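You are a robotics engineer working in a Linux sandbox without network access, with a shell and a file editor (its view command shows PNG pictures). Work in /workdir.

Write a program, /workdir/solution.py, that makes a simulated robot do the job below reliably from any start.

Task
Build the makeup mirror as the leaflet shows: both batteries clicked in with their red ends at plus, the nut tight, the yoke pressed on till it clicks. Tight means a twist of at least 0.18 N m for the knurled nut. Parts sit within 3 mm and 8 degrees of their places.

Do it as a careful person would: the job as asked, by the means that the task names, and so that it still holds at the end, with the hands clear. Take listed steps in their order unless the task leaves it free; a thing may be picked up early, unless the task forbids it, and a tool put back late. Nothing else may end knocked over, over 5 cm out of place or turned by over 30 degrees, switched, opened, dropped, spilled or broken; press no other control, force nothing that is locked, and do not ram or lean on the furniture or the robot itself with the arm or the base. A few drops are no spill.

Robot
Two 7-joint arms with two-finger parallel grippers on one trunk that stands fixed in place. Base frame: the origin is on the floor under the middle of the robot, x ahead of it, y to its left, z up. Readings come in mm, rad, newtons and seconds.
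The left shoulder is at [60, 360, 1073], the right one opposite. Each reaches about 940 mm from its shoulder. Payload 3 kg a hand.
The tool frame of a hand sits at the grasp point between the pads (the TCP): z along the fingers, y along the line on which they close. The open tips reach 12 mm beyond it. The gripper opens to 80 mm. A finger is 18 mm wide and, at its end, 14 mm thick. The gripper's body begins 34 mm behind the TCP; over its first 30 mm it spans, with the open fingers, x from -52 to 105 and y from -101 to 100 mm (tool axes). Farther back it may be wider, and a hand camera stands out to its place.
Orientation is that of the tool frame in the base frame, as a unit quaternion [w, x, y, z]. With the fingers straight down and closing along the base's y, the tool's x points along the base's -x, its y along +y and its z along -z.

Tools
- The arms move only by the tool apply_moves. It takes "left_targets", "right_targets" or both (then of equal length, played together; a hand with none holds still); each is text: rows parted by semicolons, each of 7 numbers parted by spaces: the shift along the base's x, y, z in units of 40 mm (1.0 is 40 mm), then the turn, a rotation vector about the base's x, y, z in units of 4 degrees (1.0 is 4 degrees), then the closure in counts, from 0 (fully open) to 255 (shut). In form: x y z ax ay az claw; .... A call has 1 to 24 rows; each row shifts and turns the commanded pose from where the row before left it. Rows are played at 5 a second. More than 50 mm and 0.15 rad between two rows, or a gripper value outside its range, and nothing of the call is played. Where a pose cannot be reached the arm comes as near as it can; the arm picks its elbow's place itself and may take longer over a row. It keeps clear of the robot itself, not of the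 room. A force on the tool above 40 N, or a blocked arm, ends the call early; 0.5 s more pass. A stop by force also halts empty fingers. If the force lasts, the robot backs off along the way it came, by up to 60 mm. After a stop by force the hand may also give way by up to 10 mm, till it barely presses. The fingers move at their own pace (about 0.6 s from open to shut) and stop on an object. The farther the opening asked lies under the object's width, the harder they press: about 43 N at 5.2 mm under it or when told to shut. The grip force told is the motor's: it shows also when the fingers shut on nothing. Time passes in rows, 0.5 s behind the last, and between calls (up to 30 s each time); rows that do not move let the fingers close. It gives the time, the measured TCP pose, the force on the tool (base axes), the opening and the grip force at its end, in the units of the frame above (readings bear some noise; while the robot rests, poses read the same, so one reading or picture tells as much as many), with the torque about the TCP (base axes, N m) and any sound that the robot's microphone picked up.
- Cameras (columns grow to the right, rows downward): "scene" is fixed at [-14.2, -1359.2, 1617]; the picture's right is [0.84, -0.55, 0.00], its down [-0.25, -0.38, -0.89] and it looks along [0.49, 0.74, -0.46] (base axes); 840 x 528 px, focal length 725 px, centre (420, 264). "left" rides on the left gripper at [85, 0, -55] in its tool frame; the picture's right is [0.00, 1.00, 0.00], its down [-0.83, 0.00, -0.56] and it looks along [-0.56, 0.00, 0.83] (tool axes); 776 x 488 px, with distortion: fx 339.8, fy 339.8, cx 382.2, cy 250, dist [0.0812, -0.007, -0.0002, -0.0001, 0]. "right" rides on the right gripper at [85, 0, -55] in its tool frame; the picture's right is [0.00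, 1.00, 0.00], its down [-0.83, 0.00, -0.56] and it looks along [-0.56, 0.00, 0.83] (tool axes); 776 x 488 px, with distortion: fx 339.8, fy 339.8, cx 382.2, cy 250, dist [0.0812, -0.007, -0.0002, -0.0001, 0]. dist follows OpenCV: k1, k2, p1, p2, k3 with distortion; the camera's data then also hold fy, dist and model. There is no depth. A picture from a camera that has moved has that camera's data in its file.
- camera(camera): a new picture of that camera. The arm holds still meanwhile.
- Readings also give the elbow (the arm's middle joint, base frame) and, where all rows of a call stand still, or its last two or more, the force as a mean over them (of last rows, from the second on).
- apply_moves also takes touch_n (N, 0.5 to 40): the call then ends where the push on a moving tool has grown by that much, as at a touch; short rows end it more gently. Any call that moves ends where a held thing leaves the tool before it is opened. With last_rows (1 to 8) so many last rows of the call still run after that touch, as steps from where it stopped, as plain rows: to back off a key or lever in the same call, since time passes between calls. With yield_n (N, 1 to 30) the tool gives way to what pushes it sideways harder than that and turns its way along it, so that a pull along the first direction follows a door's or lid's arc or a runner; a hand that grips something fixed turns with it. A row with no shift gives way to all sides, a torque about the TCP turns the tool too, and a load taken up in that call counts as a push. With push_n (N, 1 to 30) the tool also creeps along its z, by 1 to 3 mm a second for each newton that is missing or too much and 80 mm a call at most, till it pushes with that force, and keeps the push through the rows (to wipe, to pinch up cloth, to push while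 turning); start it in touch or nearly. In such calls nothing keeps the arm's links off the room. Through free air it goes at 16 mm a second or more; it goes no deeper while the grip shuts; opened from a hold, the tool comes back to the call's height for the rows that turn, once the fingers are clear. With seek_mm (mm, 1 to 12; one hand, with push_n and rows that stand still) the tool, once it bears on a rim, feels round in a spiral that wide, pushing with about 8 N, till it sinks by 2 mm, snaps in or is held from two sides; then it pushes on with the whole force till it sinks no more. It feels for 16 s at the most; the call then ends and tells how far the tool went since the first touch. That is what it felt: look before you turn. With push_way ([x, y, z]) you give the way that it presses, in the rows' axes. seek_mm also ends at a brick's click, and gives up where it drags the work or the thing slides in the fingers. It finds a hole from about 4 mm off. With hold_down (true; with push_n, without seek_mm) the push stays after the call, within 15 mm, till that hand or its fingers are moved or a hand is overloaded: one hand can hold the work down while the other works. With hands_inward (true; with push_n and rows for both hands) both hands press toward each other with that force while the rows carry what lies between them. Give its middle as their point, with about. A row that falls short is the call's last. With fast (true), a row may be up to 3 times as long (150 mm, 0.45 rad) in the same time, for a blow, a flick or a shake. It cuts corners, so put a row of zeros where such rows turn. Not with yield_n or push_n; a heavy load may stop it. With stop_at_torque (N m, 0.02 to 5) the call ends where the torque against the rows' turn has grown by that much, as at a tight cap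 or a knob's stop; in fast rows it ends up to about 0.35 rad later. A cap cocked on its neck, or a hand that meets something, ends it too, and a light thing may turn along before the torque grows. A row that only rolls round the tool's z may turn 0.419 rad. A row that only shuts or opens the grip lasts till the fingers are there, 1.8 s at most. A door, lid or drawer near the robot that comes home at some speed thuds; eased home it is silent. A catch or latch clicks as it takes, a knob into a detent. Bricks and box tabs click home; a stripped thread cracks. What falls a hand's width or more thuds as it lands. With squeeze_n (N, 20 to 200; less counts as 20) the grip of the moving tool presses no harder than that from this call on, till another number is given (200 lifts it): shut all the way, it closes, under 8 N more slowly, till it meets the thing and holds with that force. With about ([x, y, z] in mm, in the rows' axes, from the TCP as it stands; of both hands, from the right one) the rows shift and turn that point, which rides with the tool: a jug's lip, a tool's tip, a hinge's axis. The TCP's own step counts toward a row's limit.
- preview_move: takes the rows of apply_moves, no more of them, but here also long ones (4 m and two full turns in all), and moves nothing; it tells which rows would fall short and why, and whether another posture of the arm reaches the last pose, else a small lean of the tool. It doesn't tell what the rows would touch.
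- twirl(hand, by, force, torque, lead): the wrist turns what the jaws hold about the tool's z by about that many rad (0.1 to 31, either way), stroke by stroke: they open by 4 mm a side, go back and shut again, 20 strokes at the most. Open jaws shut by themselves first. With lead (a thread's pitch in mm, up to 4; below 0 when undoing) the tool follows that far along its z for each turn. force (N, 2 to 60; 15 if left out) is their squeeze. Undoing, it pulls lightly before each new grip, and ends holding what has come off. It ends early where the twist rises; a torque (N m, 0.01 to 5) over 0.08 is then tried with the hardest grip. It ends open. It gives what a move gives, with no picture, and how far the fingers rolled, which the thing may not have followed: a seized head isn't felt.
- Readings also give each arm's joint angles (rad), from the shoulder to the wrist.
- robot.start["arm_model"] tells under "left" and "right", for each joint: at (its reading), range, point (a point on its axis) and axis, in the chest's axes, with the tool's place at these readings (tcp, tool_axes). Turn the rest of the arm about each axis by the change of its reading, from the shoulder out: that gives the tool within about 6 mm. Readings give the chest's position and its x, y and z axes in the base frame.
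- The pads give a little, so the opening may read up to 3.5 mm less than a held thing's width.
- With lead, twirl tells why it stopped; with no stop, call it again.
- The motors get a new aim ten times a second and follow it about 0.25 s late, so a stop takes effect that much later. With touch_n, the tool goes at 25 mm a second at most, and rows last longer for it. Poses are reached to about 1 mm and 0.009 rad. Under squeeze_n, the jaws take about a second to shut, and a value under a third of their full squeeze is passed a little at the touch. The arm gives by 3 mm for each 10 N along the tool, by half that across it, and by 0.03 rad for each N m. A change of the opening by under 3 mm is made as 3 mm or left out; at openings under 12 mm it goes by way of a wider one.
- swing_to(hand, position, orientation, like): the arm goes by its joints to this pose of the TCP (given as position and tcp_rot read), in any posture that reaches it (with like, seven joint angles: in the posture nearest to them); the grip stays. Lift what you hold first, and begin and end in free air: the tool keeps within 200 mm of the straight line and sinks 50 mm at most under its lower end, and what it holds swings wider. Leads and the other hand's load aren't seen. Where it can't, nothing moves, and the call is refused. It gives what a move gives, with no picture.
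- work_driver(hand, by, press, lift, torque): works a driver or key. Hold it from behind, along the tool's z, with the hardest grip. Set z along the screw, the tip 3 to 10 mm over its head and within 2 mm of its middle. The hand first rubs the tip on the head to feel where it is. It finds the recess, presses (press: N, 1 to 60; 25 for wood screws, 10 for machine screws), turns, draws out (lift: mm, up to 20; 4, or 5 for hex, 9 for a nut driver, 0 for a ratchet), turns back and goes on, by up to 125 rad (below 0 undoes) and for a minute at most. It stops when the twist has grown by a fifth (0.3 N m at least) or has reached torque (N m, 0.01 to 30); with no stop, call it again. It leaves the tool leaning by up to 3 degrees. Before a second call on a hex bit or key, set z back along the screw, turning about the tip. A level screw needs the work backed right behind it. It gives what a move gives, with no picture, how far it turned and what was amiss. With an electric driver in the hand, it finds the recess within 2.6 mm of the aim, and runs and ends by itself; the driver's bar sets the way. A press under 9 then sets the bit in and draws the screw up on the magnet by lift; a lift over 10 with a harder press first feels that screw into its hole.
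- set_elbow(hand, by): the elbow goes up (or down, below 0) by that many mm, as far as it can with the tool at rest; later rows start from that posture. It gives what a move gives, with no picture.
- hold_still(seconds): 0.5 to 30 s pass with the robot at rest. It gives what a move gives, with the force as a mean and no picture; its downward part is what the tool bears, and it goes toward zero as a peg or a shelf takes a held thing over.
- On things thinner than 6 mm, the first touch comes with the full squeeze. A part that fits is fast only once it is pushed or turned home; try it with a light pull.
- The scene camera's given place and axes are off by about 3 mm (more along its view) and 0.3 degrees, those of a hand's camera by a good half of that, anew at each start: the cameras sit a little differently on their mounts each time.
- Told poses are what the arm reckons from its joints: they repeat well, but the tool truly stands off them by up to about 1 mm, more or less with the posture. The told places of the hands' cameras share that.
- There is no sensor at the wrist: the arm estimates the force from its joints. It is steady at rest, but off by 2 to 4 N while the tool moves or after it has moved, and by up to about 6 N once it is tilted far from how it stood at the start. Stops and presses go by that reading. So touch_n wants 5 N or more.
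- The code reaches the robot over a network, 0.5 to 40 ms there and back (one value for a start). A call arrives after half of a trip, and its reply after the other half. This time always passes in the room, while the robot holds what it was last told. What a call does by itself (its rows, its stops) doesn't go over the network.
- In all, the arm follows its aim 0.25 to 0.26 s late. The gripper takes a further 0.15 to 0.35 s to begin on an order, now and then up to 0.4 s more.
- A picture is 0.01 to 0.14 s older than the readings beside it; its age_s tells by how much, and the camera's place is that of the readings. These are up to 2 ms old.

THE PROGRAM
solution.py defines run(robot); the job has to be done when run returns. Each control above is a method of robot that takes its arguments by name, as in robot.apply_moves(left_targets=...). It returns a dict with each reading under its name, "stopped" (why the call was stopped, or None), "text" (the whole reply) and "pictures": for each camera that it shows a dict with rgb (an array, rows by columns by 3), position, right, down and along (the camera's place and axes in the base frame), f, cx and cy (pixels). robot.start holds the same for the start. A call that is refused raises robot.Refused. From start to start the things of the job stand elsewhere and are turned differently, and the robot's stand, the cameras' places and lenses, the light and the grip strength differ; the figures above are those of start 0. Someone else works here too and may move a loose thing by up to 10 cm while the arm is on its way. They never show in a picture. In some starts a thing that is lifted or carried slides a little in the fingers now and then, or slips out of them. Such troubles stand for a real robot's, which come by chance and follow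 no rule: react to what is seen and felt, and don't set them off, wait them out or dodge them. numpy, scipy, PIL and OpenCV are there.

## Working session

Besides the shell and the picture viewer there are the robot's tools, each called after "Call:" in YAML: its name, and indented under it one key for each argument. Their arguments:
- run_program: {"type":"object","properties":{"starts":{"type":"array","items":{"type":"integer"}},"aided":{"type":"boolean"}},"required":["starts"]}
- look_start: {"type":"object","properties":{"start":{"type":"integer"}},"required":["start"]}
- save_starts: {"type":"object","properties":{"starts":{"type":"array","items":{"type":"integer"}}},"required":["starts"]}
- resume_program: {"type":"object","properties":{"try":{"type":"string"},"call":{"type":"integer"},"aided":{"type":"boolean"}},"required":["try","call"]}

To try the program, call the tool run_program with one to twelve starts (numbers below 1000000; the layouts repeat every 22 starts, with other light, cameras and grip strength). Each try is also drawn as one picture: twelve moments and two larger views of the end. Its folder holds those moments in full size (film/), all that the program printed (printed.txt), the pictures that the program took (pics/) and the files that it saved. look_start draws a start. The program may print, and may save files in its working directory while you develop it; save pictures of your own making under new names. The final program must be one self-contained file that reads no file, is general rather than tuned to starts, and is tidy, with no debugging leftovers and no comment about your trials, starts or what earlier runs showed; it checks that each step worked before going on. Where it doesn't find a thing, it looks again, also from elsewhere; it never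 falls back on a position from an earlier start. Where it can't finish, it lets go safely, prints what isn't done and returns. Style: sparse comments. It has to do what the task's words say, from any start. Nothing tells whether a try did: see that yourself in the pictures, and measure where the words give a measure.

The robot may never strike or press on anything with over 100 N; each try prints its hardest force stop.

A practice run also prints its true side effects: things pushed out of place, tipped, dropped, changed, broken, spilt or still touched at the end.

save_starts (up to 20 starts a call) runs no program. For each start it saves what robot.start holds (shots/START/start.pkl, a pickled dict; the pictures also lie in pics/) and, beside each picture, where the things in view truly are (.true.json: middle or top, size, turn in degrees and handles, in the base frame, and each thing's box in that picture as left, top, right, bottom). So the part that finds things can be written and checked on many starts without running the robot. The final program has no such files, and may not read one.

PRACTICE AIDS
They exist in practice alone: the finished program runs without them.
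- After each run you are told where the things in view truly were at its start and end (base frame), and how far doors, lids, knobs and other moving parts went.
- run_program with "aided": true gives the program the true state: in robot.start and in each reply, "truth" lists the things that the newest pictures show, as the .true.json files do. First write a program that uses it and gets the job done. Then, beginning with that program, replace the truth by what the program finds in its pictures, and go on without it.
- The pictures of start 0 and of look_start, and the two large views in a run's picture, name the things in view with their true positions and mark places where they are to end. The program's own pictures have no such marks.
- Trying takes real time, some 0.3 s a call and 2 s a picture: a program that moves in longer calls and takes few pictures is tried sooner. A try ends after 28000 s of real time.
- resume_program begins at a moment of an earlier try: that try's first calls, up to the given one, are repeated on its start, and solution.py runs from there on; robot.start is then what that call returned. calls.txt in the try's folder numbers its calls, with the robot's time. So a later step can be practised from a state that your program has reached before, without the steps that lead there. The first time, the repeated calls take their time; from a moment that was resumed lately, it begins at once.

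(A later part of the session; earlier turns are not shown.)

Call:
run_program:
  starts: [1003,1004,1005,1006,1007,1008,1009,1010,1011,1012]
  aided: false

```text
start 1003: the program ran to its end; ended at 562 s after 431 calls; force stops 0; side effects: none; picture: runs/057_start1003/film.png
truly, at the start (base frame, mm): mirror base middle [781.0, -97.0, 794.0], turned -90.0 degrees; battery cover middle [860.0, 74.0, 759.0], turned 101.0 degrees; column middle [631.0, 170.0, 752.0], turned -17.0 degrees; mirror head middle [842.0, -460.0, 813.0], turned -58.0 degrees; battery middle [633.0, 33.0, 755.0], turned -62.0 degrees; battery middle [672.0, 53.0, 755.0], turned 118.0 degrees; knurled nut middle [678.0, 314.0, 746.0], turned -11.0 degrees; yoke middle [627.0, -371.0, 797.0], turned -58.0 degrees; battery rest middle [653.0, 43.0, 746.0], turned -62.0 degrees
truly, at the end (base frame, mm): mirror base middle [742.0, -117.0, 794.0], turned -112.0 degrees; battery cover middle [742.0, -116.0, 775.0], turned 50.0 degrees; column middle [741.0, -116.0, 807.0], turned -53.0 degrees; mirror head middle [741.0, -117.0, 919.0], turned -111.0 degrees; knurled nut middle [742.0, -117.0, 826.0], turned -76.0 degrees; yoke middle [742.0, -117.0, 880.0], turned -111.0 degrees; yoke rest middle [627.0, -372.0, 752.0], turned -62.0 degrees
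the yoke: stopped in row 3 (right hand): the held thing left the tool; the comma
The mirror is built.

start 1004: the program ran to its end; ended at 456 s after 316 calls; force stops 0; side effects: none; picture: runs/057_start1004/film.png
truly, at the start (base frame, mm): mirror base middle [772.0, -267.0, 794.0], turned 180.0 degrees; battery cover middle [603.0, -152.0, 759.0], turned -88.0 degrees; column middle [784.0, -86.0, 752.0], turned 49.0 degrees; mirror head middle [831.0, -477.0, 813.0], turned -90.0 degrees; battery middle [693.0, 65.0, 755.0], turned -126.0 degrees; battery middle [729.0, 39.0, 755.0], turned 54.0 degrees; knurled nut middle [562.0, 210.0, 746.0], turned 111.0 degrees; yoke middle [629.0, -481.0, 797.0], turned -60.0 degrees; yoke rest middle [629.0, -481.0, 752.0], turned -60.0 degrees; battery rest middle [711.0, 52.0, 746.0], turned -126.0 degrees; mirror rest middle [831.0, -477.0, 779.0], turned -90.0 degrees
truly, at the end (base frame, mm): mirror base middle [774.0, -266.0, 794.0], turned 172.0 degrees; battery cover middle [775.0, -266.0, 775.0], turned 98.0 degrees; column middle [774.0, -265.0, 807.0], turned 28.0 degrees; mirror head middle [774.0, -266.0, 919.0], turned -8.0 degrees; battery middle [770.0, -292.0, 767.0], turned 171.0 degrees; battery middle [778.0, -239.0, 767.0], turned 173.0 degrees; knurled nut middle [774.0, -266.0, 826.0], turned 44.0 degrees; yoke middle [774.0, -266.0, 880.0], turned -8.0 degrees; yoke rest middle [629.0, -482.0, 752.0], turned -61.0 degrees
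the yoke: stopped in row 5 (right hand): the held thing left the tool; the comma
The mirror is built.

start 1005: the program ran to its end; ended at 519 s after 376 calls; force stops 0; side effects: none; picture: runs/057_start1005/film.png
truly, at the start (base frame, mm): mirror base middle [641.0, -152.0, 794.0], turned -47.0 degrees; battery cover middle [662.0, 231.0, 759.0], turned -174.0 degrees; column middle [655.0, 125.0, 752.0], turned 28.0 degrees; mirror head middle [774.0, -482.0, 813.0], turned -65.0 degrees; battery middle [530.0, 31.0, 755.0], turned -79.0 degrees; battery middle [573.0, 39.0, 755.0], turned 101.0 degrees; knurled nut middle [535.0, 229.0, 746.0], turned 130.0 degrees; yoke middle [609.0, -336.0, 797.0], turned -109.0 degrees; yoke rest middle [609.0, -336.0, 752.0], turned -109.0 degrees; battery rest middle [552.0, 35.0, 746.0], turned -79.0 degrees; mirror rest middle [774.0, -482.0, 779.0], turned -65.0 degrees
truly, at the end (base frame, mm): mirror base middle [629.0, -126.0, 794.0], turned -54.0 degrees; battery cover middle [629.0, -126.0, 775.0], turned 133.0 degrees; column middle [629.0, -126.0, 807.0], turned 4.0 degrees; mirror head middle [629.0, -126.0, 919.0], turned -54.0 degrees; battery middle [651.0, -111.0, 767.0], turned -53.0 degrees; battery middle [607.0, -142.0, 767.0], turned -53.0 degrees; knurled nut middle [629.0, -126.0, 826.0], turned 107.0 degrees; yoke middle [629.0, -126.0, 880.0], turned -54.0 degrees; yoke rest middle [608.0, -336.0, 752.0], turned -111.0 degrees
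the first battery: stopped in row 5 (right hand): the held thing left the tool; the comma
the nut: stopped in row 6 (right hand): the held thing left the tool; the comma
The mirror is built.

start 1006: the program ran to its end; ended at 495 s after 348 calls; force stops 0; side effects: none; picture: runs/057_start1006/film.png
truly, at the start (base frame, mm): mirror base middle [803.0, -191.0, 794.0], turned -25.0 degrees; battery cover middle [805.0, 113.0, 759.0], turned 173.0 degrees; column middle [594.0, -128.0, 752.0], turned 48.0 degrees; mirror head middle [883.0, -429.0, 813.0], turned -120.0 degrees; battery middle [648.0, 1.0, 755.0], turned -81.0 degrees; battery middle [692.0, 8.0, 755.0], turned 99.0 degrees; knurled nut middle [693.0, 161.0, 746.0], turned 55.0 degrees; yoke middle [696.0, -512.0, 797.0], turned -107.0 degrees; yoke rest middle [696.0, -512.0, 752.0], turned -107.0 degrees; battery rest middle [670.0, 5.0, 746.0], turned -81.0 degrees; mirror rest middle [883.0, -429.0, 779.0], turned -120.0 degrees
truly, at the end (base frame, mm): mirror base middle [713.0, -159.0, 794.0], turned -30.0 degrees; battery cover middle [713.0, -159.0, 775.0], turned 37.0 degrees; column middle [713.0, -158.0, 807.0], turned 19.0 degrees; mirror head middle [714.0, -158.0, 919.0], turned 151.0 degrees; battery middle [700.0, -182.0, 767.0], turned -29.0 degrees; battery middle [727.0, -135.0, 767.0], turned -31.0 degrees; knurled nut middle [713.0, -159.0, 826.0], turned -58.0 degrees; yoke middle [713.0, -159.0, 880.0], turned -29.0 degrees; yoke rest middle [697.0, -511.0, 752.0], turned -111.0 degrees
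readying the base: the base is not where it was
The mirror is built.

start 1007: the program ran to its end; ended at 532 s after 409 calls; force stops 0; side effects: none; picture: runs/057_start1007/film.png
truly, at the start (base frame, mm): mirror base middle [808.0, -117.0, 794.0], turned -160.0 degrees; battery cover middle [803.0, 77.0, 759.0], turned 129.0 degrees; column middle [684.0, 318.0, 752.0], turned 145.0 degrees; mirror head middle [894.0, -333.0, 813.0], turned -116.0 degrees; battery middle [611.0, 38.0, 755.0], turned -67.0 degrees; battery middle [652.0, 55.0, 755.0], turned 113.0 degrees; knurled nut middle [736.0, 288.0, 746.0], turned 11.0 degrees; yoke middle [615.0, -342.0, 797.0], turned -104.0 degrees; battery rest middle [631.0, 47.0, 746.0], turned -67.0 degrees
truly, at the end (base frame, mm): mirror base middle [789.0, -117.0, 794.0], turned -163.0 degrees; battery cover middle [790.0, -117.0, 775.0], turned 162.0 degrees; column middle [789.0, -116.0, 807.0], turned 89.0 degrees; mirror head middle [788.0, -117.0, 919.0], turned -163.0 degrees; knurled nut middle [789.0, -117.0, 826.0], turned -42.0 degrees; yoke middle [789.0, -117.0, 880.0], turned -163.0 degrees; yoke rest middle [614.0, -342.0, 752.0], turned -107.0 degrees
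The mirror is built.

start 1008: the program ran to its end; ended at 413 s after 286 calls; force stops 0; side effects: none; picture: runs/057_start1008/film.png
truly, at the start (base frame, mm): mirror base middle [716.0, -262.0, 794.0], turned -121.0 degrees; battery cover middle [728.0, 106.0, 759.0], turned 170.0 degrees; column middle [622.0, 82.0, 752.0], turned 12.0 degrees; mirror head middle [841.0, -520.0, 813.0], turned -79.0 degrees; battery middle [679.0, -38.0, 755.0], turned -126.0 degrees; battery middle [715.0, -64.0, 755.0], turned 54.0 degrees; knurled nut middle [621.0, 222.0, 746.0], turned 83.0 degrees; yoke middle [668.0, -481.0, 797.0], turned -88.0 degrees; battery rest middle [697.0, -51.0, 746.0], turned -126.0 degrees; yoke rest middle [668.0, -481.0, 752.0], turned -88.0 degrees
truly, at the end (base frame, mm): mirror base middle [718.0, -260.0, 794.0], turned -152.0 degrees; battery cover middle [718.0, -260.0, 775.0], turned 108.0 degrees; column middle [718.0, -260.0, 807.0], turned -50.0 degrees; mirror head middle [718.0, -261.0, 919.0], turned -153.0 degrees; battery middle [705.0, -236.0, 767.0], turned -151.0 degrees; battery middle [730.0, -284.0, 767.0], turned -153.0 degrees; knurled nut middle [718.0, -260.0, 826.0], turned -107.0 degrees; yoke middle [718.0, -260.0, 880.0], turned -153.0 degrees; yoke rest middle [667.0, -482.0, 752.0], turned -90.0 degrees
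The mirror is built.

start 1009: the program ran to its end; ended at 436 s after 313 calls; force stops 0; side effects: none; picture: runs/057_start1009/film.png
truly, at the start (base frame, mm): mirror base middle [777.0, -179.0, 794.0], turned -93.0 degrees; battery cover middle [776.0, 6.0, 759.0], turned -39.0 degrees; column middle [749.0, 160.0, 752.0], turned -171.0 degrees; mirror head middle [775.0, -379.0, 813.0], turned -102.0 degrees; battery middle [590.0, 42.0, 755.0], turned -63.0 degrees; battery middle [629.0, 63.0, 755.0], turned 117.0 degrees; knurled nut middle [670.0, 221.0, 746.0], turned -30.0 degrees; yoke middle [573.0, -418.0, 797.0], turned -90.0 degrees; yoke rest middle [573.0, -418.0, 752.0], turned -90.0 degrees; battery rest middle [609.0, 52.0, 746.0], turned -63.0 degrees
truly, at the end (base frame, mm): mirror base middle [760.0, -177.0, 794.0], turned -104.0 degrees; battery cover middle [760.0, -177.0, 775.0], turned -67.0 degrees; column middle [759.0, -177.0, 807.0], turned 71.0 degrees; mirror head middle [759.0, -178.0, 919.0], turned -102.0 degrees; battery middle [786.0, -184.0, 767.0], turned -104.0 degrees; battery middle [733.0, -171.0, 767.0], turned -103.0 degrees; knurled nut middle [760.0, -177.0, 826.0], turned -147.0 degrees; yoke middle [760.0, -177.0, 880.0], turned -103.0 degrees; yoke rest middle [572.0, -418.0, 752.0], turned -93.0 degrees
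The mirror is built.

start 1010: the program ran to its end; ended at 539 s after 378 calls; force stops 0; side effects: none; picture: runs/057_start1010/film.png
truly, at the start (base frame, mm): mirror base middle [704.0, -151.0, 794.0], turned -80.0 degrees; battery cover middle [631.0, 263.0, 759.0], turned -31.0 degrees; column middle [730.0, 2.0, 752.0], turned -144.0 degrees; mirror head middle [816.0, -497.0, 813.0], turned -88.0 degrees; battery middle [608.0, 49.0, 755.0], turned -112.0 degrees; battery middle [649.0, 32.0, 755.0], turned 68.0 degrees; knurled nut middle [779.0, 102.0, 746.0], turned -126.0 degrees; yoke middle [651.0, -500.0, 797.0], turned -59.0 degrees; yoke rest middle [651.0, -500.0, 752.0], turned -59.0 degrees; battery rest middle [628.0, 41.0, 746.0], turned -112.0 degrees
truly, at the end (base frame, mm): mirror base middle [705.0, -149.0, 794.0], turned -99.0 degrees; battery cover middle [704.0, -148.0, 775.0], turned -144.0 degrees; column middle [705.0, -149.0, 807.0], turned 3.0 degrees; mirror head middle [705.0, -150.0, 919.0], turned -99.0 degrees; battery middle [731.0, -153.0, 767.0], turned -99.0 degrees; battery middle [678.0, -145.0, 767.0], turned -99.0 degrees; knurled nut middle [705.0, -149.0, 826.0], turned 127.0 degrees; yoke middle [705.0, -149.0, 880.0], turned -99.0 degrees; yoke rest middle [651.0, -500.0, 752.0], turned -61.0 degrees
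the cover: stopped in row 9 (right hand): the held thing left the tool; the comma
the column: the column is not where it was
the column: stopped in row 6 (right hand): the held thing left the tool; the comma
The mirror is built.

start 1011: the program ran to its end; ended at 415 s after 287 calls; force stops 0; side effects: none; picture: runs/057_start1011/film.png
truly, at the start (base frame, mm): mirror base middle [733.0, -159.0, 794.0], turned 57.0 degrees; battery cover middle [718.0, 243.0, 759.0], turned 43.0 degrees; column middle [535.0, 231.0, 752.0], turned 47.0 degrees; mirror head middle [750.0, -467.0, 813.0], turned -80.0 degrees; battery middle [671.0, 82.0, 755.0], turned -105.0 degrees; battery middle [714.0, 70.0, 755.0], turned 75.0 degrees; knurled nut middle [546.0, 159.0, 746.0], turned -25.0 degrees; yoke middle [618.0, -383.0, 797.0], turned -73.0 degrees; yoke rest middle [618.0, -383.0, 752.0], turned -73.0 degrees; mirror rest middle [750.0, -467.0, 779.0], turned -80.0 degrees; battery rest middle [693.0, 76.0, 746.0], turned -105.0 degrees
truly, at the end (base frame, mm): mirror base middle [734.0, -159.0, 794.0], turned 37.0 degrees; battery cover middle [734.0, -158.0, 775.0], turned -55.0 degrees; column middle [734.0, -158.0, 807.0], turned -6.0 degrees; mirror head middle [733.0, -159.0, 919.0], turned 38.0 degrees; battery middle [750.0, -180.0, 767.0], turned 38.0 degrees; battery middle [717.0, -137.0, 767.0], turned 37.0 degrees; knurled nut middle [734.0, -159.0, 826.0], turned -86.0 degrees; yoke middle [734.0, -159.0, 880.0], turned -142.0 degrees; yoke rest middle [618.0, -383.0, 752.0], turned -78.0 degrees; mirror rest middle [750.0, -467.0, 779.0], turned -80.0 degrees
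The mirror is built.

start 1012: the program ran to its end; ended at 538 s after 387 calls; force stops 0; side effects: none; picture: runs/057_start1012/film.png
truly, at the start (base frame, mm): mirror base middle [769.0, -129.0, 794.0], turned 3.0 degrees; battery cover middle [863.0, 87.0, 759.0], turned 119.0 degrees; column middle [647.0, -167.0, 752.0], turned -60.0 degrees; mirror head middle [913.0, -521.0, 813.0], turned -76.0 degrees; battery middle [648.0, 5.0, 755.0], turned -93.0 degrees; battery middle [692.0, 3.0, 755.0], turned 87.0 degrees; knurled nut middle [702.0, 102.0, 746.0], turned 33.0 degrees; yoke middle [637.0, -433.0, 797.0], turned -58.0 degrees; yoke rest middle [637.0, -433.0, 752.0], turned -58.0 degrees; battery rest middle [670.0, 4.0, 746.0], turned -93.0 degrees
truly, at the end (base frame, mm): mirror base middle [771.0, -129.0, 794.0], turned -1.0 degrees; battery cover middle [770.0, -129.0, 775.0], turned 149.0 degrees; column middle [771.0, -129.0, 807.0], turned -60.0 degrees; mirror head middle [771.0, -129.0, 919.0], turned 0.0 degrees; knurled nut middle [771.0, -129.0, 826.0], turned -3.0 degrees; yoke middle [771.0, -129.0, 880.0], turned 0.0 degrees; yoke rest middle [638.0, -433.0, 752.0], turned -64.0 degrees
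The mirror is built.
```

View /workdir/runs/057_start1003/film.png

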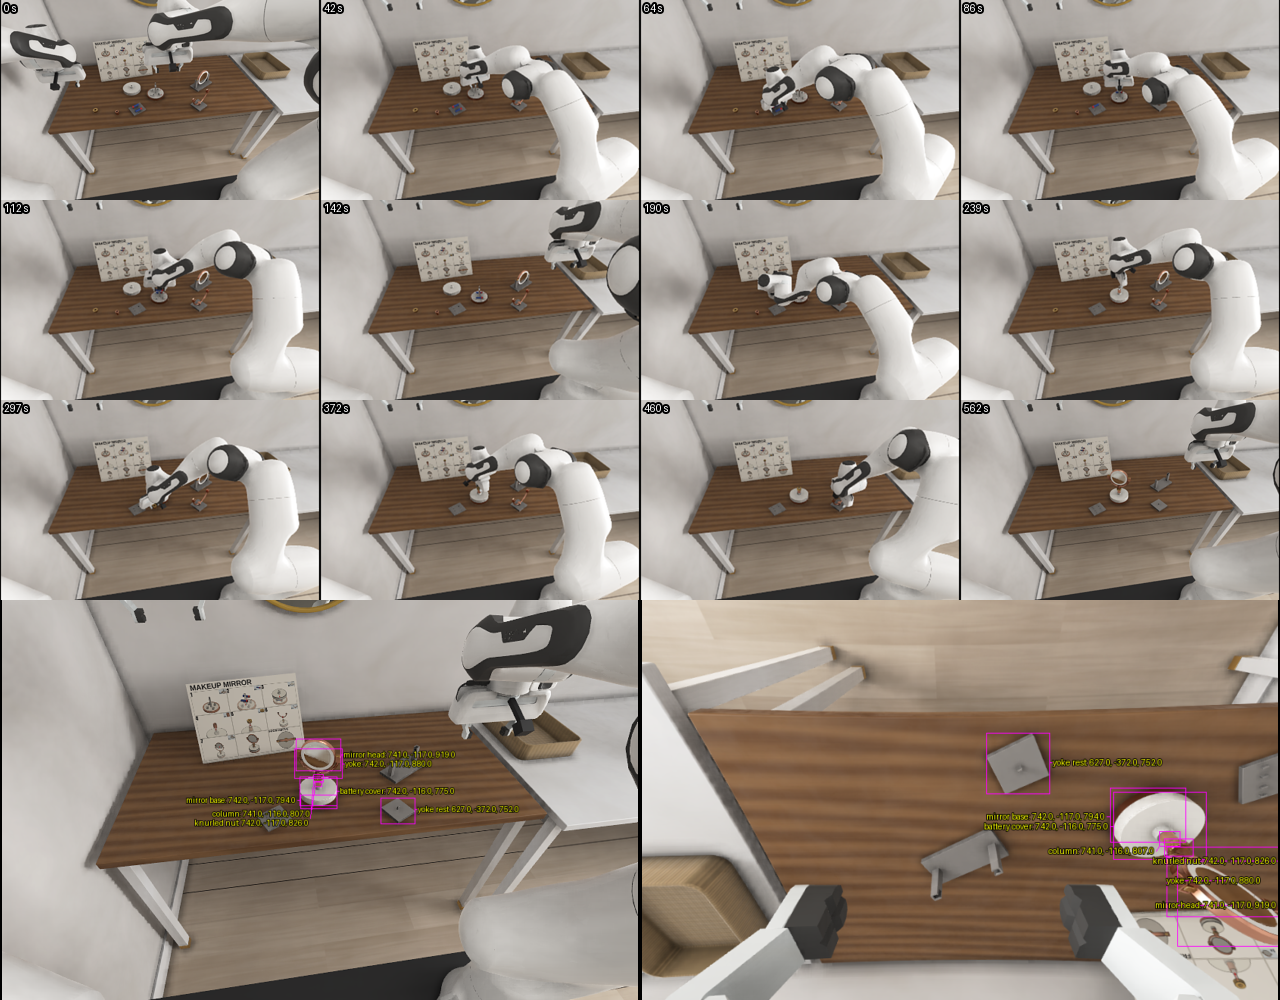

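```bash
cd /workdir/runs/057_start1003; ls; ls pics | head -8; ls pics | wc -l; head -c 1500 calls.txt; echo; grep -n -i "torque" calls.txt | cut -c1-400 | head; cat printed.txt; df -h /workdir | tail -1
```

```text
calls.txt
film
film.png
pics
printed.txt
solution.py
000_left.json
000_left.png
000_right.json
000_right.png
000_scene.json
000_scene.png
002_left.json
002_left.png
142
1 2.1 s apply_moves
2 2.2 s camera
3 2.3 s preview_move
4 5.8 s apply_moves
5 7.3 s apply_moves
6 7.4 s camera
7 10.3 s apply_moves
8 10.3 s camera
9 30.1 s preview_move
10 34.0 s apply_moves
11 34.0 s camera
12 35.1 s preview_move
13 35.1 s preview_move
14 35.1 s preview_move
15 35.2 s preview_move
16 36.7 s apply_moves
17 36.7 s camera
18 38.4 s apply_moves
19 38.4 s camera
20 39.8 s apply_moves
21 41.7 s apply_moves
22 43.1 s apply_moves
23 44.6 s apply_moves
24 44.6 s camera
25 45.2 s preview_move
26 45.2 s preview_move
27 45.3 s preview_move
28 47.0 s apply_moves
29 47.0 s camera
30 48.3 s apply_moves
31 49.0 s apply_moves
32 51.3 s apply_moves
33 53.5 s apply_moves
34 55.0 s apply_moves
35 56.4 s apply_moves
36 56.4 s camera
37 56.5 s preview_move
38 58.3 s apply_moves
39 58.3 s camera
40 58.8 s preview_move
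41 58.9 s preview_move
42 59.1 s preview_move
43 59.1 s preview_move
44 59.2 s preview_move
45 59.2 s preview_move
46 62.3 s apply_moves
47 62.4 s camera
48 63.9 s apply_moves
49 64.0 s camera
50 64.9 s apply_moves
51 66.9 s apply_moves
52 68.9 s apply_moves
53 70.4 s apply_moves
54 70.5 s camera
55 70.7 s preview_move
56 70.8 s preview_move
57 70.8 s preview_move
58 74.3 s apply_moves
59 74.3 s camera
60 75.6 s apply_moves
61 76.7 s apply_moves
62 77.5 s apply_moves
63 79.6 s apply_moves
64 80.8 s apply_moves
65 81.5 s apply_moves
66 82.2 s apply_moves
67 82.2 s camera
68 84.0 s apply_moves
69 86.2 s apply_moves
70 90.7 s apply_moves
71 91.4 s apply_moves
72 92.9 s
the yoke: stopped in row 3 (right hand): the held thing left the tool; the comma
The mirror is built.
/dev/vda        252G  8.4G   73G  11% /
```

```bash
cd /workdir; cat > dev/batt.py <<'EOF'
import sys,glob,cv2,numpy as np
tiles=[]
for d in sorted(glob.glob('runs/%s_start*'%sys.argv[1])):
    best=None
    for p in sorted(glob.glob(d+'/pics/*_right.png')):
        im=cv2.imread(p); b,g,r=[c.astype(float) for c in cv2.split(cv2.GaussianBlur(im,(0,0),1))]
        m=((b>1.35*r+10)&(b>1.15*g)).astype(np.uint8)
        n,l,s,c=cv2.connectedComponentsWithStats(m)
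        big=[i for i in range(1,n) if s[i,4]>900]
        if len(big)>=2:
            best=(p,im,c[big].mean(0))
    if best is None: print(d,'none'); continue
    p,im,c=best; print(p)
    t=cv2.getRectSubPix(im,(380,300),(float(c[0]),float(c[1])))
    cv2.putText(t,d[-4:],(5,22),0,0.7,(0,255,255),2); tiles.append(t)
while len(tiles)%4: tiles.append(np.zeros_like(tiles[0]))
cv2.imwrite('/tmp/batt_%s.png'%sys.argv[1],np.vstack([np.hstack(tiles[i:i+4]) for i in range(0,len(tiles),4)]))
EOF
python3 dev/batt.py 057
```

```text
runs/057_start1003/pics/179_right.png
runs/057_start1004/pics/085_right.png
runs/057_start1005/pics/152_right.png
runs/057_start1006/pics/151_right.png
runs/057_start1007/pics/116_right.png
runs/057_start1008/pics/085_right.png
runs/057_start1009/pics/130_right.png
runs/057_start1010/pics/084_right.png
runs/057_start1011/pics/090_right.png
runs/057_start1012/pics/093_right.png
```

View /tmp/batt_057.png

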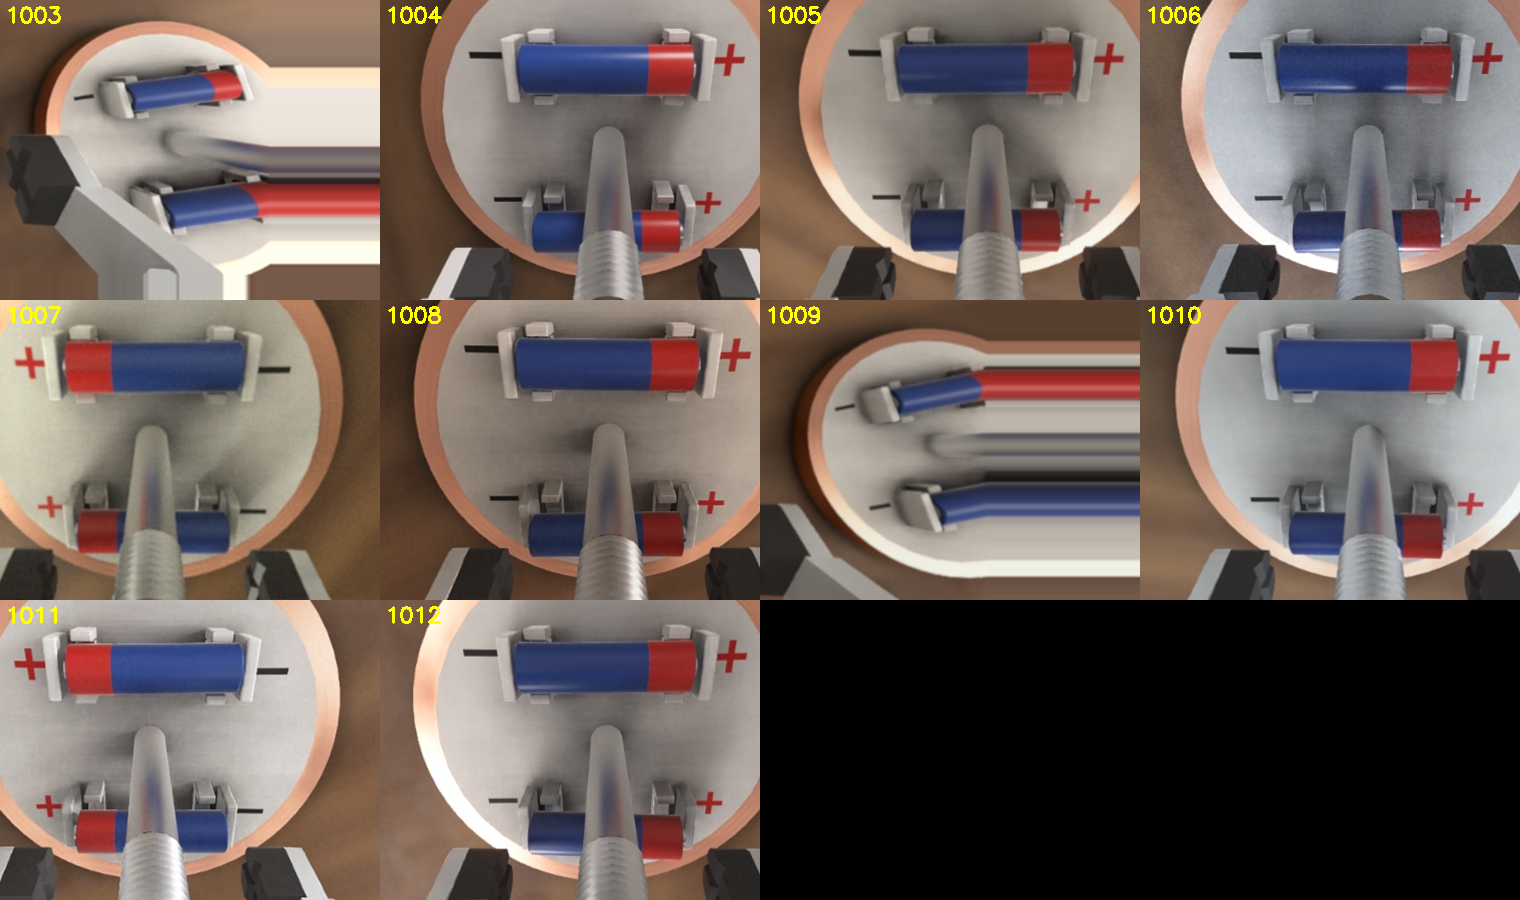

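```bash
cd /workdir; python3 - <<'EOF'
import glob,cv2,numpy as np
rows=[]
for s,n in ((1007,116),(1012,93)):
    ps=[p for p in sorted(glob.glob(f'runs/057_start{s}/pics/*_right.png')) if int(p.split('/')[-1][:3])>n][:2]
    print(ps); rows.append(np.hstack([cv2.imread(p) for p in ps]))
cv2.imwrite('/tmp/after.png',np.vstack(rows))
EOF
```

```text
['runs/057_start1007/pics/123_right.png', 'runs/057_start1007/pics/130_right.png']
['runs/057_start1012/pics/100_right.png', 'runs/057_start1012/pics/159_right.png']
```

View /tmp/after.png

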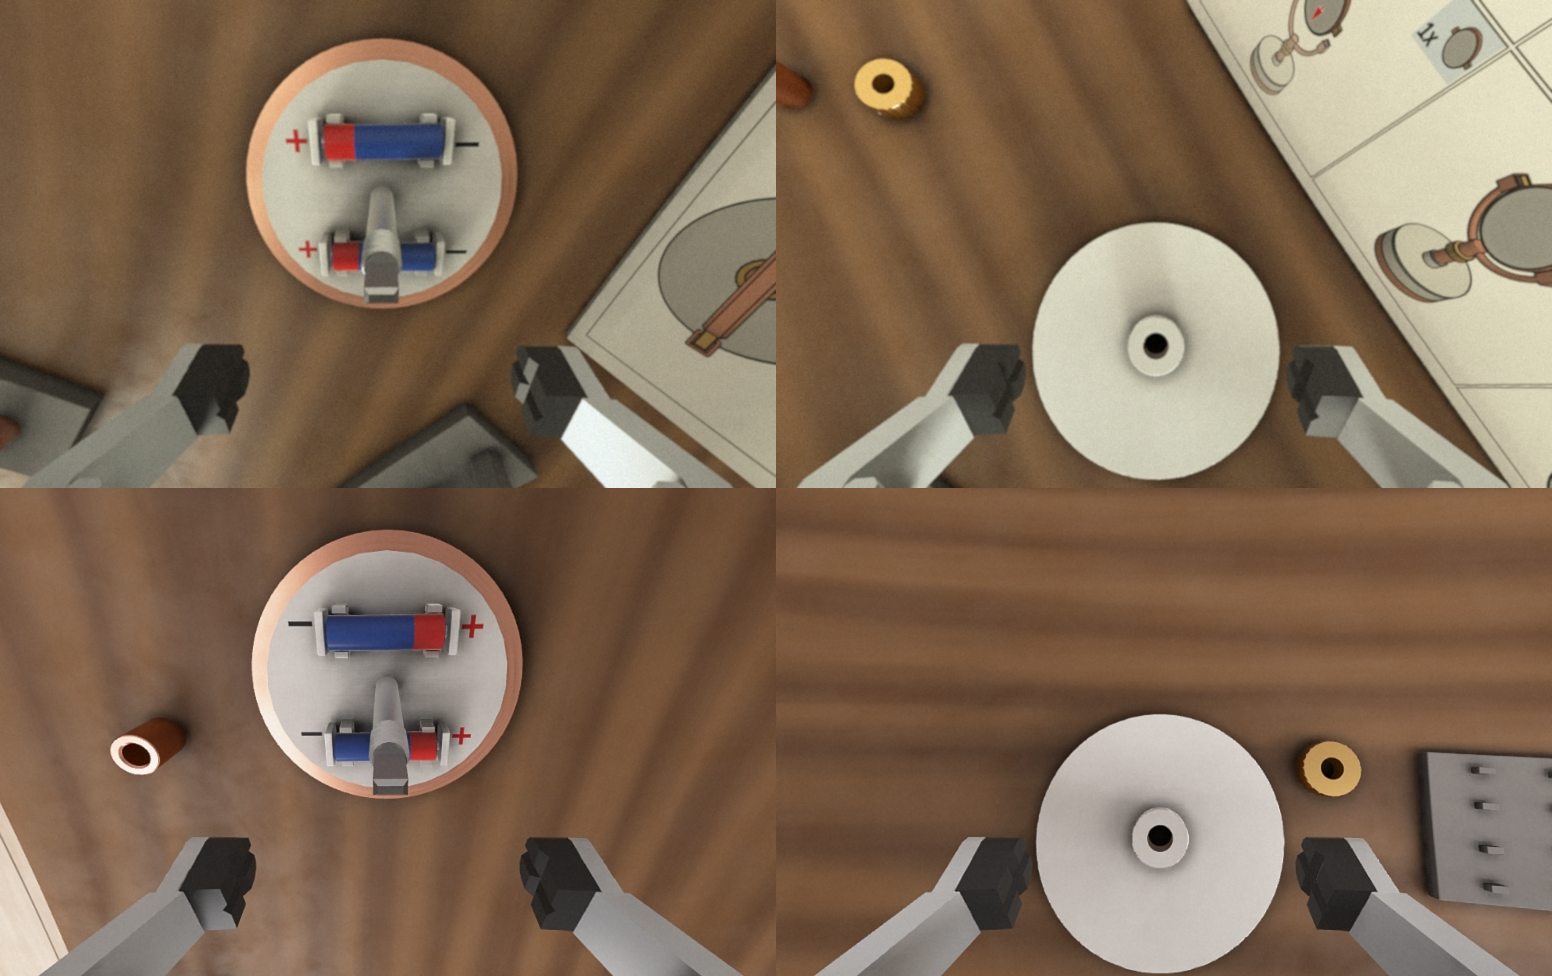

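Call:
run_program:
  starts: [1013,1014,1015,1016,1017,1018]
  aided: false

```text
start 1013: the program ran to its end; ended at 458 s after 318 calls; force stops 0; side effects: none; picture: runs/058_start1013/film.png
truly, at the start (base frame, mm): mirror base middle [669.0, -235.0, 794.0], turned -49.0 degrees; battery cover middle [739.0, -45.0, 759.0], turned 89.0 degrees; column middle [512.0, -134.0, 752.0], turned 14.0 degrees; mirror head middle [798.0, -518.0, 813.0], turned -57.0 degrees; battery middle [575.0, -55.0, 755.0], turned -98.0 degrees; battery middle [619.0, -61.0, 755.0], turned 82.0 degrees; knurled nut middle [547.0, 40.0, 746.0], turned -175.0 degrees; yoke middle [644.0, -562.0, 797.0], turned -73.0 degrees; mirror rest middle [798.0, -518.0, 779.0], turned -57.0 degrees; yoke rest middle [644.0, -562.0, 752.0], turned -73.0 degrees; battery rest middle [597.0, -58.0, 746.0], turned -98.0 degrees
truly, at the end (base frame, mm): mirror base middle [675.0, -235.0, 794.0], turned -72.0 degrees; battery cover middle [675.0, -235.0, 775.0], turned -13.0 degrees; column middle [675.0, -235.0, 807.0], turned -29.0 degrees; mirror head middle [675.0, -236.0, 919.0], turned -72.0 degrees; battery middle [649.0, -243.0, 767.0], turned -72.0 degrees; battery middle [700.0, -227.0, 767.0], turned -73.0 degrees; knurled nut middle [675.0, -235.0, 826.0], turned 130.0 degrees; yoke middle [675.0, -235.0, 880.0], turned -72.0 degrees; yoke rest middle [644.0, -562.0, 752.0], turned -75.0 degrees
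The mirror is built.

start 1014: the program ran to its end; ended at 482 s after 344 calls; force stops 0; side effects: none; picture: runs/058_start1014/film.png
truly, at the start (base frame, mm): mirror base middle [740.0, -76.0, 794.0], turned -114.0 degrees; battery cover middle [643.0, 217.0, 759.0], turned 168.0 degrees; column middle [597.0, -88.0, 752.0], turned -48.0 degrees; mirror head middle [770.0, -533.0, 813.0], turned -81.0 degrees; battery middle [485.0, 14.0, 755.0], turned -94.0 degrees; battery middle [529.0, 10.0, 755.0], turned 86.0 degrees; knurled nut middle [756.0, 86.0, 746.0], turned 45.0 degrees; yoke middle [582.0, -342.0, 797.0], turned -100.0 degrees; battery rest middle [507.0, 12.0, 746.0], turned -94.0 degrees; yoke rest middle [582.0, -342.0, 752.0], turned -100.0 degrees
truly, at the end (base frame, mm): mirror base middle [742.0, -76.0, 794.0], turned -132.0 degrees; battery cover middle [742.0, -75.0, 775.0], turned 35.0 degrees; column middle [742.0, -75.0, 807.0], turned -75.0 degrees; mirror head middle [741.0, -76.0, 919.0], turned 48.0 degrees; knurled nut middle [742.0, -76.0, 826.0], turned -71.0 degrees; yoke middle [742.0, -76.0, 880.0], turned -132.0 degrees; yoke rest middle [581.0, -342.0, 752.0], turned -105.0 degrees
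the nut: stopped in row 4 (left hand): the held thing left the tool; the comman
The mirror is built.

start 1015: the program ran to its end; ended at 412 s after 288 calls; force stops 1, the hardest at 40 N; side effects: none; picture: runs/058_start1015/film.png
truly, at the start (base frame, mm): mirror base middle [674.0, -212.0, 794.0], turned -101.0 degrees; battery cover middle [723.0, 16.0, 759.0], turned -101.0 degrees; column middle [566.0, -121.0, 752.0], turned 26.0 degrees; mirror head middle [774.0, -492.0, 813.0], turned -81.0 degrees; battery middle [552.0, -18.0, 755.0], turned -90.0 degrees; battery middle [596.0, -18.0, 755.0], turned 90.0 degrees; knurled nut middle [590.0, 173.0, 746.0], turned -120.0 degrees; yoke middle [596.0, -417.0, 797.0], turned -103.0 degrees; yoke rest middle [596.0, -417.0, 752.0], turned -103.0 degrees; battery rest middle [574.0, -18.0, 746.0], turned -90.0 degrees
truly, at the end (base frame, mm): mirror base middle [677.0, -211.0, 794.0], turned -112.0 degrees; battery cover middle [677.0, -212.0, 775.0], turned 178.0 degrees; column middle [677.0, -211.0, 807.0], turned 6.0 degrees; mirror head middle [677.0, -211.0, 919.0], turned -110.0 degrees; battery middle [702.0, -221.0, 767.0], turned -112.0 degrees; battery middle [651.0, -201.0, 767.0], turned -112.0 degrees; knurled nut middle [677.0, -211.0, 826.0], turned -165.0 degrees; yoke middle [677.0, -211.0, 880.0], turned -110.0 degrees; yoke rest middle [596.0, -417.0, 752.0], turned -106.0 degrees
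The mirror is built.

start 1016: the program ran to its end; ended at 467 s after 330 calls; force stops 1, the hardest at 40 N; side effects: none; picture: runs/058_start1016/film.png
truly, at the start (base frame, mm): mirror base middle [767.0, -266.0, 794.0], turned -167.0 degrees; battery cover middle [770.0, 29.0, 759.0], turned -105.0 degrees; column middle [610.0, -154.0, 752.0], turned -73.0 degrees; mirror head middle [787.0, -490.0, 813.0], turned -59.0 degrees; battery middle [578.0, 15.0, 755.0], turned -103.0 degrees; battery middle [621.0, 5.0, 755.0], turned 77.0 degrees; knurled nut middle [738.0, 306.0, 746.0], turned -164.0 degrees; yoke middle [613.0, -415.0, 797.0], turned -116.0 degrees; yoke rest middle [613.0, -415.0, 752.0], turned -116.0 degrees; battery rest middle [600.0, 10.0, 746.0], turned -103.0 degrees
truly, at the end (base frame, mm): mirror base middle [772.0, -258.0, 794.0], turned -175.0 degrees; battery cover middle [772.0, -257.0, 775.0], turned -100.0 degrees; column middle [772.0, -258.0, 807.0], turned -102.0 degrees; mirror head middle [771.0, -258.0, 919.0], turned 7.0 degrees; knurled nut middle [772.0, -258.0, 826.0], turned 125.0 degrees; yoke middle [772.0, -258.0, 880.0], turned -173.0 degrees; yoke rest middle [613.0, -414.0, 752.0], turned -120.0 degrees
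The mirror is built.

start 1017: the program ran to its end; ended at 476 s after 327 calls; force stops 0; side effects: none; picture: runs/058_start1017/film.png
truly, at the start (base frame, mm): mirror base middle [666.0, -227.0, 794.0], turned -177.0 degrees; battery cover middle [837.0, -140.0, 759.0], turned -176.0 degrees; column middle [763.0, -1.0, 752.0], turned 67.0 degrees; mirror head middle [953.0, -515.0, 813.0], turned -89.0 degrees; battery middle [596.0, -61.0, 755.0], turned -86.0 degrees; battery middle [640.0, -57.0, 755.0], turned 94.0 degrees; knurled nut middle [753.0, 88.0, 746.0], turned -50.0 degrees; yoke middle [733.0, -456.0, 797.0], turned -106.0 degrees; yoke rest middle [733.0, -456.0, 752.0], turned -106.0 degrees; battery rest middle [618.0, -59.0, 746.0], turned -86.0 degrees; mirror rest middle [953.0, -515.0, 779.0], turned -89.0 degrees
truly, at the end (base frame, mm): mirror base middle [668.0, -226.0, 794.0], turned -179.0 degrees; battery cover middle [669.0, -226.0, 775.0], turned -129.0 degrees; column middle [668.0, -227.0, 807.0], turned -25.0 degrees; mirror head middle [668.0, -227.0, 919.0], turned -178.0 degrees; battery middle [669.0, -253.0, 767.0], turned -179.0 degrees; battery middle [667.0, -199.0, 767.0], turned -178.0 degrees; knurled nut middle [668.0, -226.0, 826.0], turned 168.0 degrees; yoke middle [668.0, -226.0, 880.0], turned -178.0 degrees; yoke rest middle [732.0, -456.0, 752.0], turned -109.0 degrees
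The mirror is built.

start 1018: the program ran to its end; ended at 595 s after 423 calls; force stops 0; side effects: none; picture: runs/058_start1018/film.png
truly, at the start (base frame, mm): mirror base middle [791.0, -170.0, 794.0], turned 149.0 degrees; battery cover middle [853.0, 37.0, 759.0], turned 128.0 degrees; column middle [664.0, 168.0, 752.0], turned -121.0 degrees; mirror head middle [960.0, -403.0, 813.0], turned -62.0 degrees; battery middle [620.0, 75.0, 755.0], turned -82.0 degrees; battery middle [664.0, 81.0, 755.0], turned 98.0 degrees; knurled nut middle [654.0, 258.0, 746.0], turned -157.0 degrees; yoke middle [625.0, -434.0, 797.0], turned -86.0 degrees; battery rest middle [642.0, 78.0, 746.0], turned -82.0 degrees; yoke rest middle [625.0, -434.0, 752.0], turned -86.0 degrees
truly, at the end (base frame, mm): mirror base middle [781.0, -170.0, 794.0], turned 146.0 degrees; battery cover middle [780.0, -170.0, 775.0], turned 174.0 degrees; column middle [781.0, -169.0, 807.0], turned 161.0 degrees; mirror head middle [782.0, -170.0, 919.0], turned -30.0 degrees; knurled nut middle [781.0, -170.0, 826.0], turned 144.0 degrees; yoke middle [781.0, -170.0, 880.0], turned -30.0 degrees; yoke rest middle [625.0, -434.0, 752.0], turned -88.0 degrees
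the nut: the nut is not where it was
the nut: stopped in row 5 (right hand): the held thing left the tool; the comma
The mirror is built.
```

Call:
run_program:
  starts: [1019,1020,1021,1022,1023,1024]
  aided: false

```text
start 1019: the program ran to its end; ended at 446 s after 318 calls; force stops 0; side effects: none; picture: runs/059_start1019/film.png
truly, at the start (base frame, mm): mirror base middle [783.0, -191.0, 794.0], turned -130.0 degrees; battery cover middle [680.0, 264.0, 759.0], turned 67.0 degrees; column middle [785.0, 50.0, 752.0], turned 140.0 degrees; mirror head middle [837.0, -406.0, 813.0], turned -69.0 degrees; battery middle [663.0, 19.0, 755.0], turned -53.0 degrees; battery middle [698.0, 45.0, 755.0], turned 127.0 degrees; knurled nut middle [548.0, 128.0, 746.0], turned 151.0 degrees; yoke middle [582.0, -273.0, 797.0], turned -78.0 degrees; yoke rest middle [582.0, -273.0, 752.0], turned -78.0 degrees; battery rest middle [680.0, 32.0, 746.0], turned -53.0 degrees; mirror leaflet middle [967.0, 179.0, 873.0], turned -100.0 degrees
truly, at the end (base frame, mm): mirror base middle [785.0, -189.0, 794.0], turned -139.0 degrees; battery cover middle [785.0, -188.0, 775.0], turned -27.0 degrees; column middle [785.0, -189.0, 807.0], turned 57.0 degrees; mirror head middle [784.0, -189.0, 919.0], turned 41.0 degrees; battery middle [803.0, -209.0, 767.0], turned -140.0 degrees; battery middle [767.0, -169.0, 767.0], turned -138.0 degrees; knurled nut middle [785.0, -189.0, 826.0], turned 91.0 degrees; yoke middle [785.0, -189.0, 880.0], turned -139.0 degrees; yoke rest middle [583.0, -273.0, 752.0], turned -85.0 degrees
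the second battery: stopped in row 7 (right hand): the held thing left the tool; the comma
The mirror is built.

start 1020: the program ran to its end; ended at 480 s after 352 calls; force stops 0; side effects: none; picture: runs/059_start1020/film.png
truly, at the start (base frame, mm): mirror base middle [692.0, -198.0, 794.0], turned 173.0 degrees; battery cover middle [755.0, 148.0, 759.0], turned 139.0 degrees; column middle [738.0, -12.0, 752.0], turned -43.0 degrees; mirror head middle [838.0, -478.0, 813.0], turned -123.0 degrees; battery middle [527.0, 0.0, 755.0], turned -106.0 degrees; battery middle [570.0, -12.0, 755.0], turned 74.0 degrees; knurled nut middle [677.0, 328.0, 746.0], turned 160.0 degrees; yoke middle [633.0, -388.0, 797.0], turned -59.0 degrees; yoke rest middle [633.0, -388.0, 752.0], turned -59.0 degrees; battery rest middle [548.0, -6.0, 746.0], turned -106.0 degrees
truly, at the end (base frame, mm): mirror base middle [692.0, -197.0, 794.0], turned 162.0 degrees; battery cover middle [692.0, -197.0, 775.0], turned 137.0 degrees; column middle [691.0, -196.0, 807.0], turned -51.0 degrees; mirror head middle [692.0, -197.0, 919.0], turned -16.0 degrees; knurled nut middle [692.0, -197.0, 826.0], turned 94.0 degrees; yoke middle [692.0, -197.0, 880.0], turned -16.0 degrees; yoke rest middle [633.0, -389.0, 752.0], turned -63.0 degrees
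the nut: the nut is not where it was
The mirror is built.

start 1021: the program ran to its end; ended at 494 s after 370 calls; force stops 0; side effects: none; picture: runs/059_start1021/film.png
truly, at the start (base frame, mm): mirror base middle [770.0, 76.0, 794.0], turned -2.0 degrees; battery cover middle [753.0, 308.0, 759.0], turned -115.0 degrees; column middle [672.0, -52.0, 752.0], turned -177.0 degrees; mirror head middle [730.0, -387.0, 813.0], turned -94.0 degrees; battery middle [555.0, 45.0, 755.0], turned -78.0 degrees; battery middle [598.0, 54.0, 755.0], turned 102.0 degrees; knurled nut middle [594.0, 298.0, 746.0], turned 47.0 degrees; yoke middle [586.0, -416.0, 797.0], turned -89.0 degrees; battery rest middle [576.0, 50.0, 746.0], turned -78.0 degrees; mirror rest middle [730.0, -387.0, 779.0], turned -94.0 degrees
truly, at the end (base frame, mm): mirror base middle [722.0, 27.0, 794.0], turned 2.0 degrees; battery cover middle [722.0, 26.0, 775.0], turned -68.0 degrees; column middle [722.0, 26.0, 807.0], turned 167.0 degrees; mirror head middle [723.0, 27.0, 919.0], turned 3.0 degrees; battery middle [721.0, 54.0, 767.0], turned 1.0 degrees; battery middle [723.0, 0.0, 767.0], turned 2.0 degrees; knurled nut middle [722.0, 27.0, 826.0], turned 60.0 degrees; yoke middle [722.0, 27.0, 880.0], turned 3.0 degrees; yoke rest middle [586.0, -416.0, 752.0], turned -91.0 degrees; mirror rest middle [730.0, -387.0, 779.0], turned -94.0 degrees
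The mirror is built.

start 1022: the program ran to its end; ended at 428 s after 295 calls; force stops 0; side effects: none; picture: runs/059_start1022/film.png
truly, at the start (base frame, mm): mirror base middle [738.0, -208.0, 794.0], turned 2.0 degrees; battery cover middle [781.0, 87.0, 759.0], turned 95.0 degrees; column middle [643.0, -235.0, 752.0], turned 101.0 degrees; mirror head middle [847.0, -400.0, 813.0], turned -98.0 degrees; battery middle [571.0, 15.0, 755.0], turned -94.0 degrees; battery middle [615.0, 12.0, 755.0], turned 86.0 degrees; knurled nut middle [667.0, 197.0, 746.0], turned 63.0 degrees; yoke middle [610.0, -363.0, 797.0], turned -118.0 degrees; battery rest middle [593.0, 14.0, 746.0], turned -94.0 degrees; yoke rest middle [610.0, -363.0, 752.0], turned -118.0 degrees; mirror rest middle [847.0, -400.0, 779.0], turned -98.0 degrees
truly, at the end (base frame, mm): mirror base middle [739.0, -209.0, 794.0], turned -10.0 degrees; battery cover middle [738.0, -210.0, 775.0], turned 116.0 degrees; column middle [739.0, -209.0, 807.0], turned 90.0 degrees; mirror head middle [738.0, -209.0, 919.0], turned -9.0 degrees; battery middle [734.0, -236.0, 767.0], turned -9.0 degrees; battery middle [743.0, -183.0, 767.0], turned -10.0 degrees; knurled nut middle [739.0, -209.0, 826.0], turned -90.0 degrees; yoke middle [739.0, -209.0, 880.0], turned 170.0 degrees; yoke rest middle [609.0, -363.0, 752.0], turned -124.0 degrees
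The mirror is built.

start 1023: the program ran to its end; ended at 436 s after 289 calls; force stops 0; side effects: none; picture: runs/059_start1023/film.png
truly, at the start (base frame, mm): mirror base middle [691.0, -214.0, 794.0], turned -147.0 degrees; battery cover middle [500.0, -159.0, 759.0], turned 17.0 degrees; column middle [675.0, 206.0, 752.0], turned 72.0 degrees; mirror head middle [704.0, -482.0, 813.0], turned -88.0 degrees; battery middle [586.0, 112.0, 755.0], turned -106.0 degrees; battery middle [629.0, 101.0, 755.0], turned 74.0 degrees; knurled nut middle [576.0, 224.0, 746.0], turned -29.0 degrees; yoke middle [542.0, -436.0, 797.0], turned -104.0 degrees; yoke rest middle [542.0, -436.0, 752.0], turned -104.0 degrees; mirror rest middle [704.0, -482.0, 779.0], turned -88.0 degrees; battery rest middle [607.0, 106.0, 746.0], turned -106.0 degrees
truly, at the end (base frame, mm): mirror base middle [688.0, -211.0, 794.0], turned -173.0 degrees; battery cover middle [688.0, -210.0, 775.0], turned 41.0 degrees; column middle [687.0, -211.0, 807.0], turned -33.0 degrees; mirror head middle [687.0, -211.0, 919.0], turned 7.0 degrees; battery middle [691.0, -238.0, 767.0], turned -173.0 degrees; battery middle [684.0, -184.0, 767.0], turned -173.0 degrees; knurled nut middle [688.0, -211.0, 826.0], turned -104.0 degrees; yoke middle [688.0, -211.0, 880.0], turned -173.0 degrees; yoke rest middle [542.0, -436.0, 752.0], turned -105.0 degrees; mirror rest middle [704.0, -482.0, 779.0], turned -88.0 degrees
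The mirror is built.

start 1024: the program ran to its end; ended at 455 s after 298 calls; force stops 0; side effects: none; picture: runs/059_start1024/film.png
truly, at the start (base frame, mm): mirror base middle [698.0, -190.0, 794.0], turned -177.0 degrees; battery cover middle [699.0, 260.0, 759.0], turned -6.0 degrees; column middle [637.0, -59.0, 752.0], turned -178.0 degrees; mirror head middle [695.0, -435.0, 813.0], turned -62.0 degrees; battery middle [629.0, 99.0, 755.0], turned -119.0 degrees; battery middle [667.0, 78.0, 755.0], turned 61.0 degrees; knurled nut middle [525.0, 221.0, 746.0], turned 68.0 degrees; yoke middle [525.0, -286.0, 797.0], turned -98.0 degrees; battery rest middle [648.0, 89.0, 746.0], turned -119.0 degrees; yoke rest middle [525.0, -286.0, 752.0], turned -98.0 degrees; mirror rest middle [695.0, -435.0, 779.0], turned -62.0 degrees
truly, at the end (base frame, mm): mirror base middle [696.0, -187.0, 794.0], turned -180.0 degrees; battery cover middle [696.0, -187.0, 775.0], turned -139.0 degrees; column middle [696.0, -187.0, 807.0], turned 168.0 degrees; mirror head middle [696.0, -187.0, 919.0], turned 0.0 degrees; battery middle [696.0, -160.0, 767.0], turned -178.0 degrees; battery middle [696.0, -214.0, 767.0], turned -180.0 degrees; knurled nut middle [696.0, -187.0, 826.0], turned 31.0 degrees; yoke middle [696.0, -187.0, 880.0], turned -180.0 degrees; mirror rest middle [695.0, -435.0, 779.0], turned -62.0 degrees; yoke rest middle [525.0, -286.0, 752.0], turned -103.0 degrees
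The mirror is built.
```

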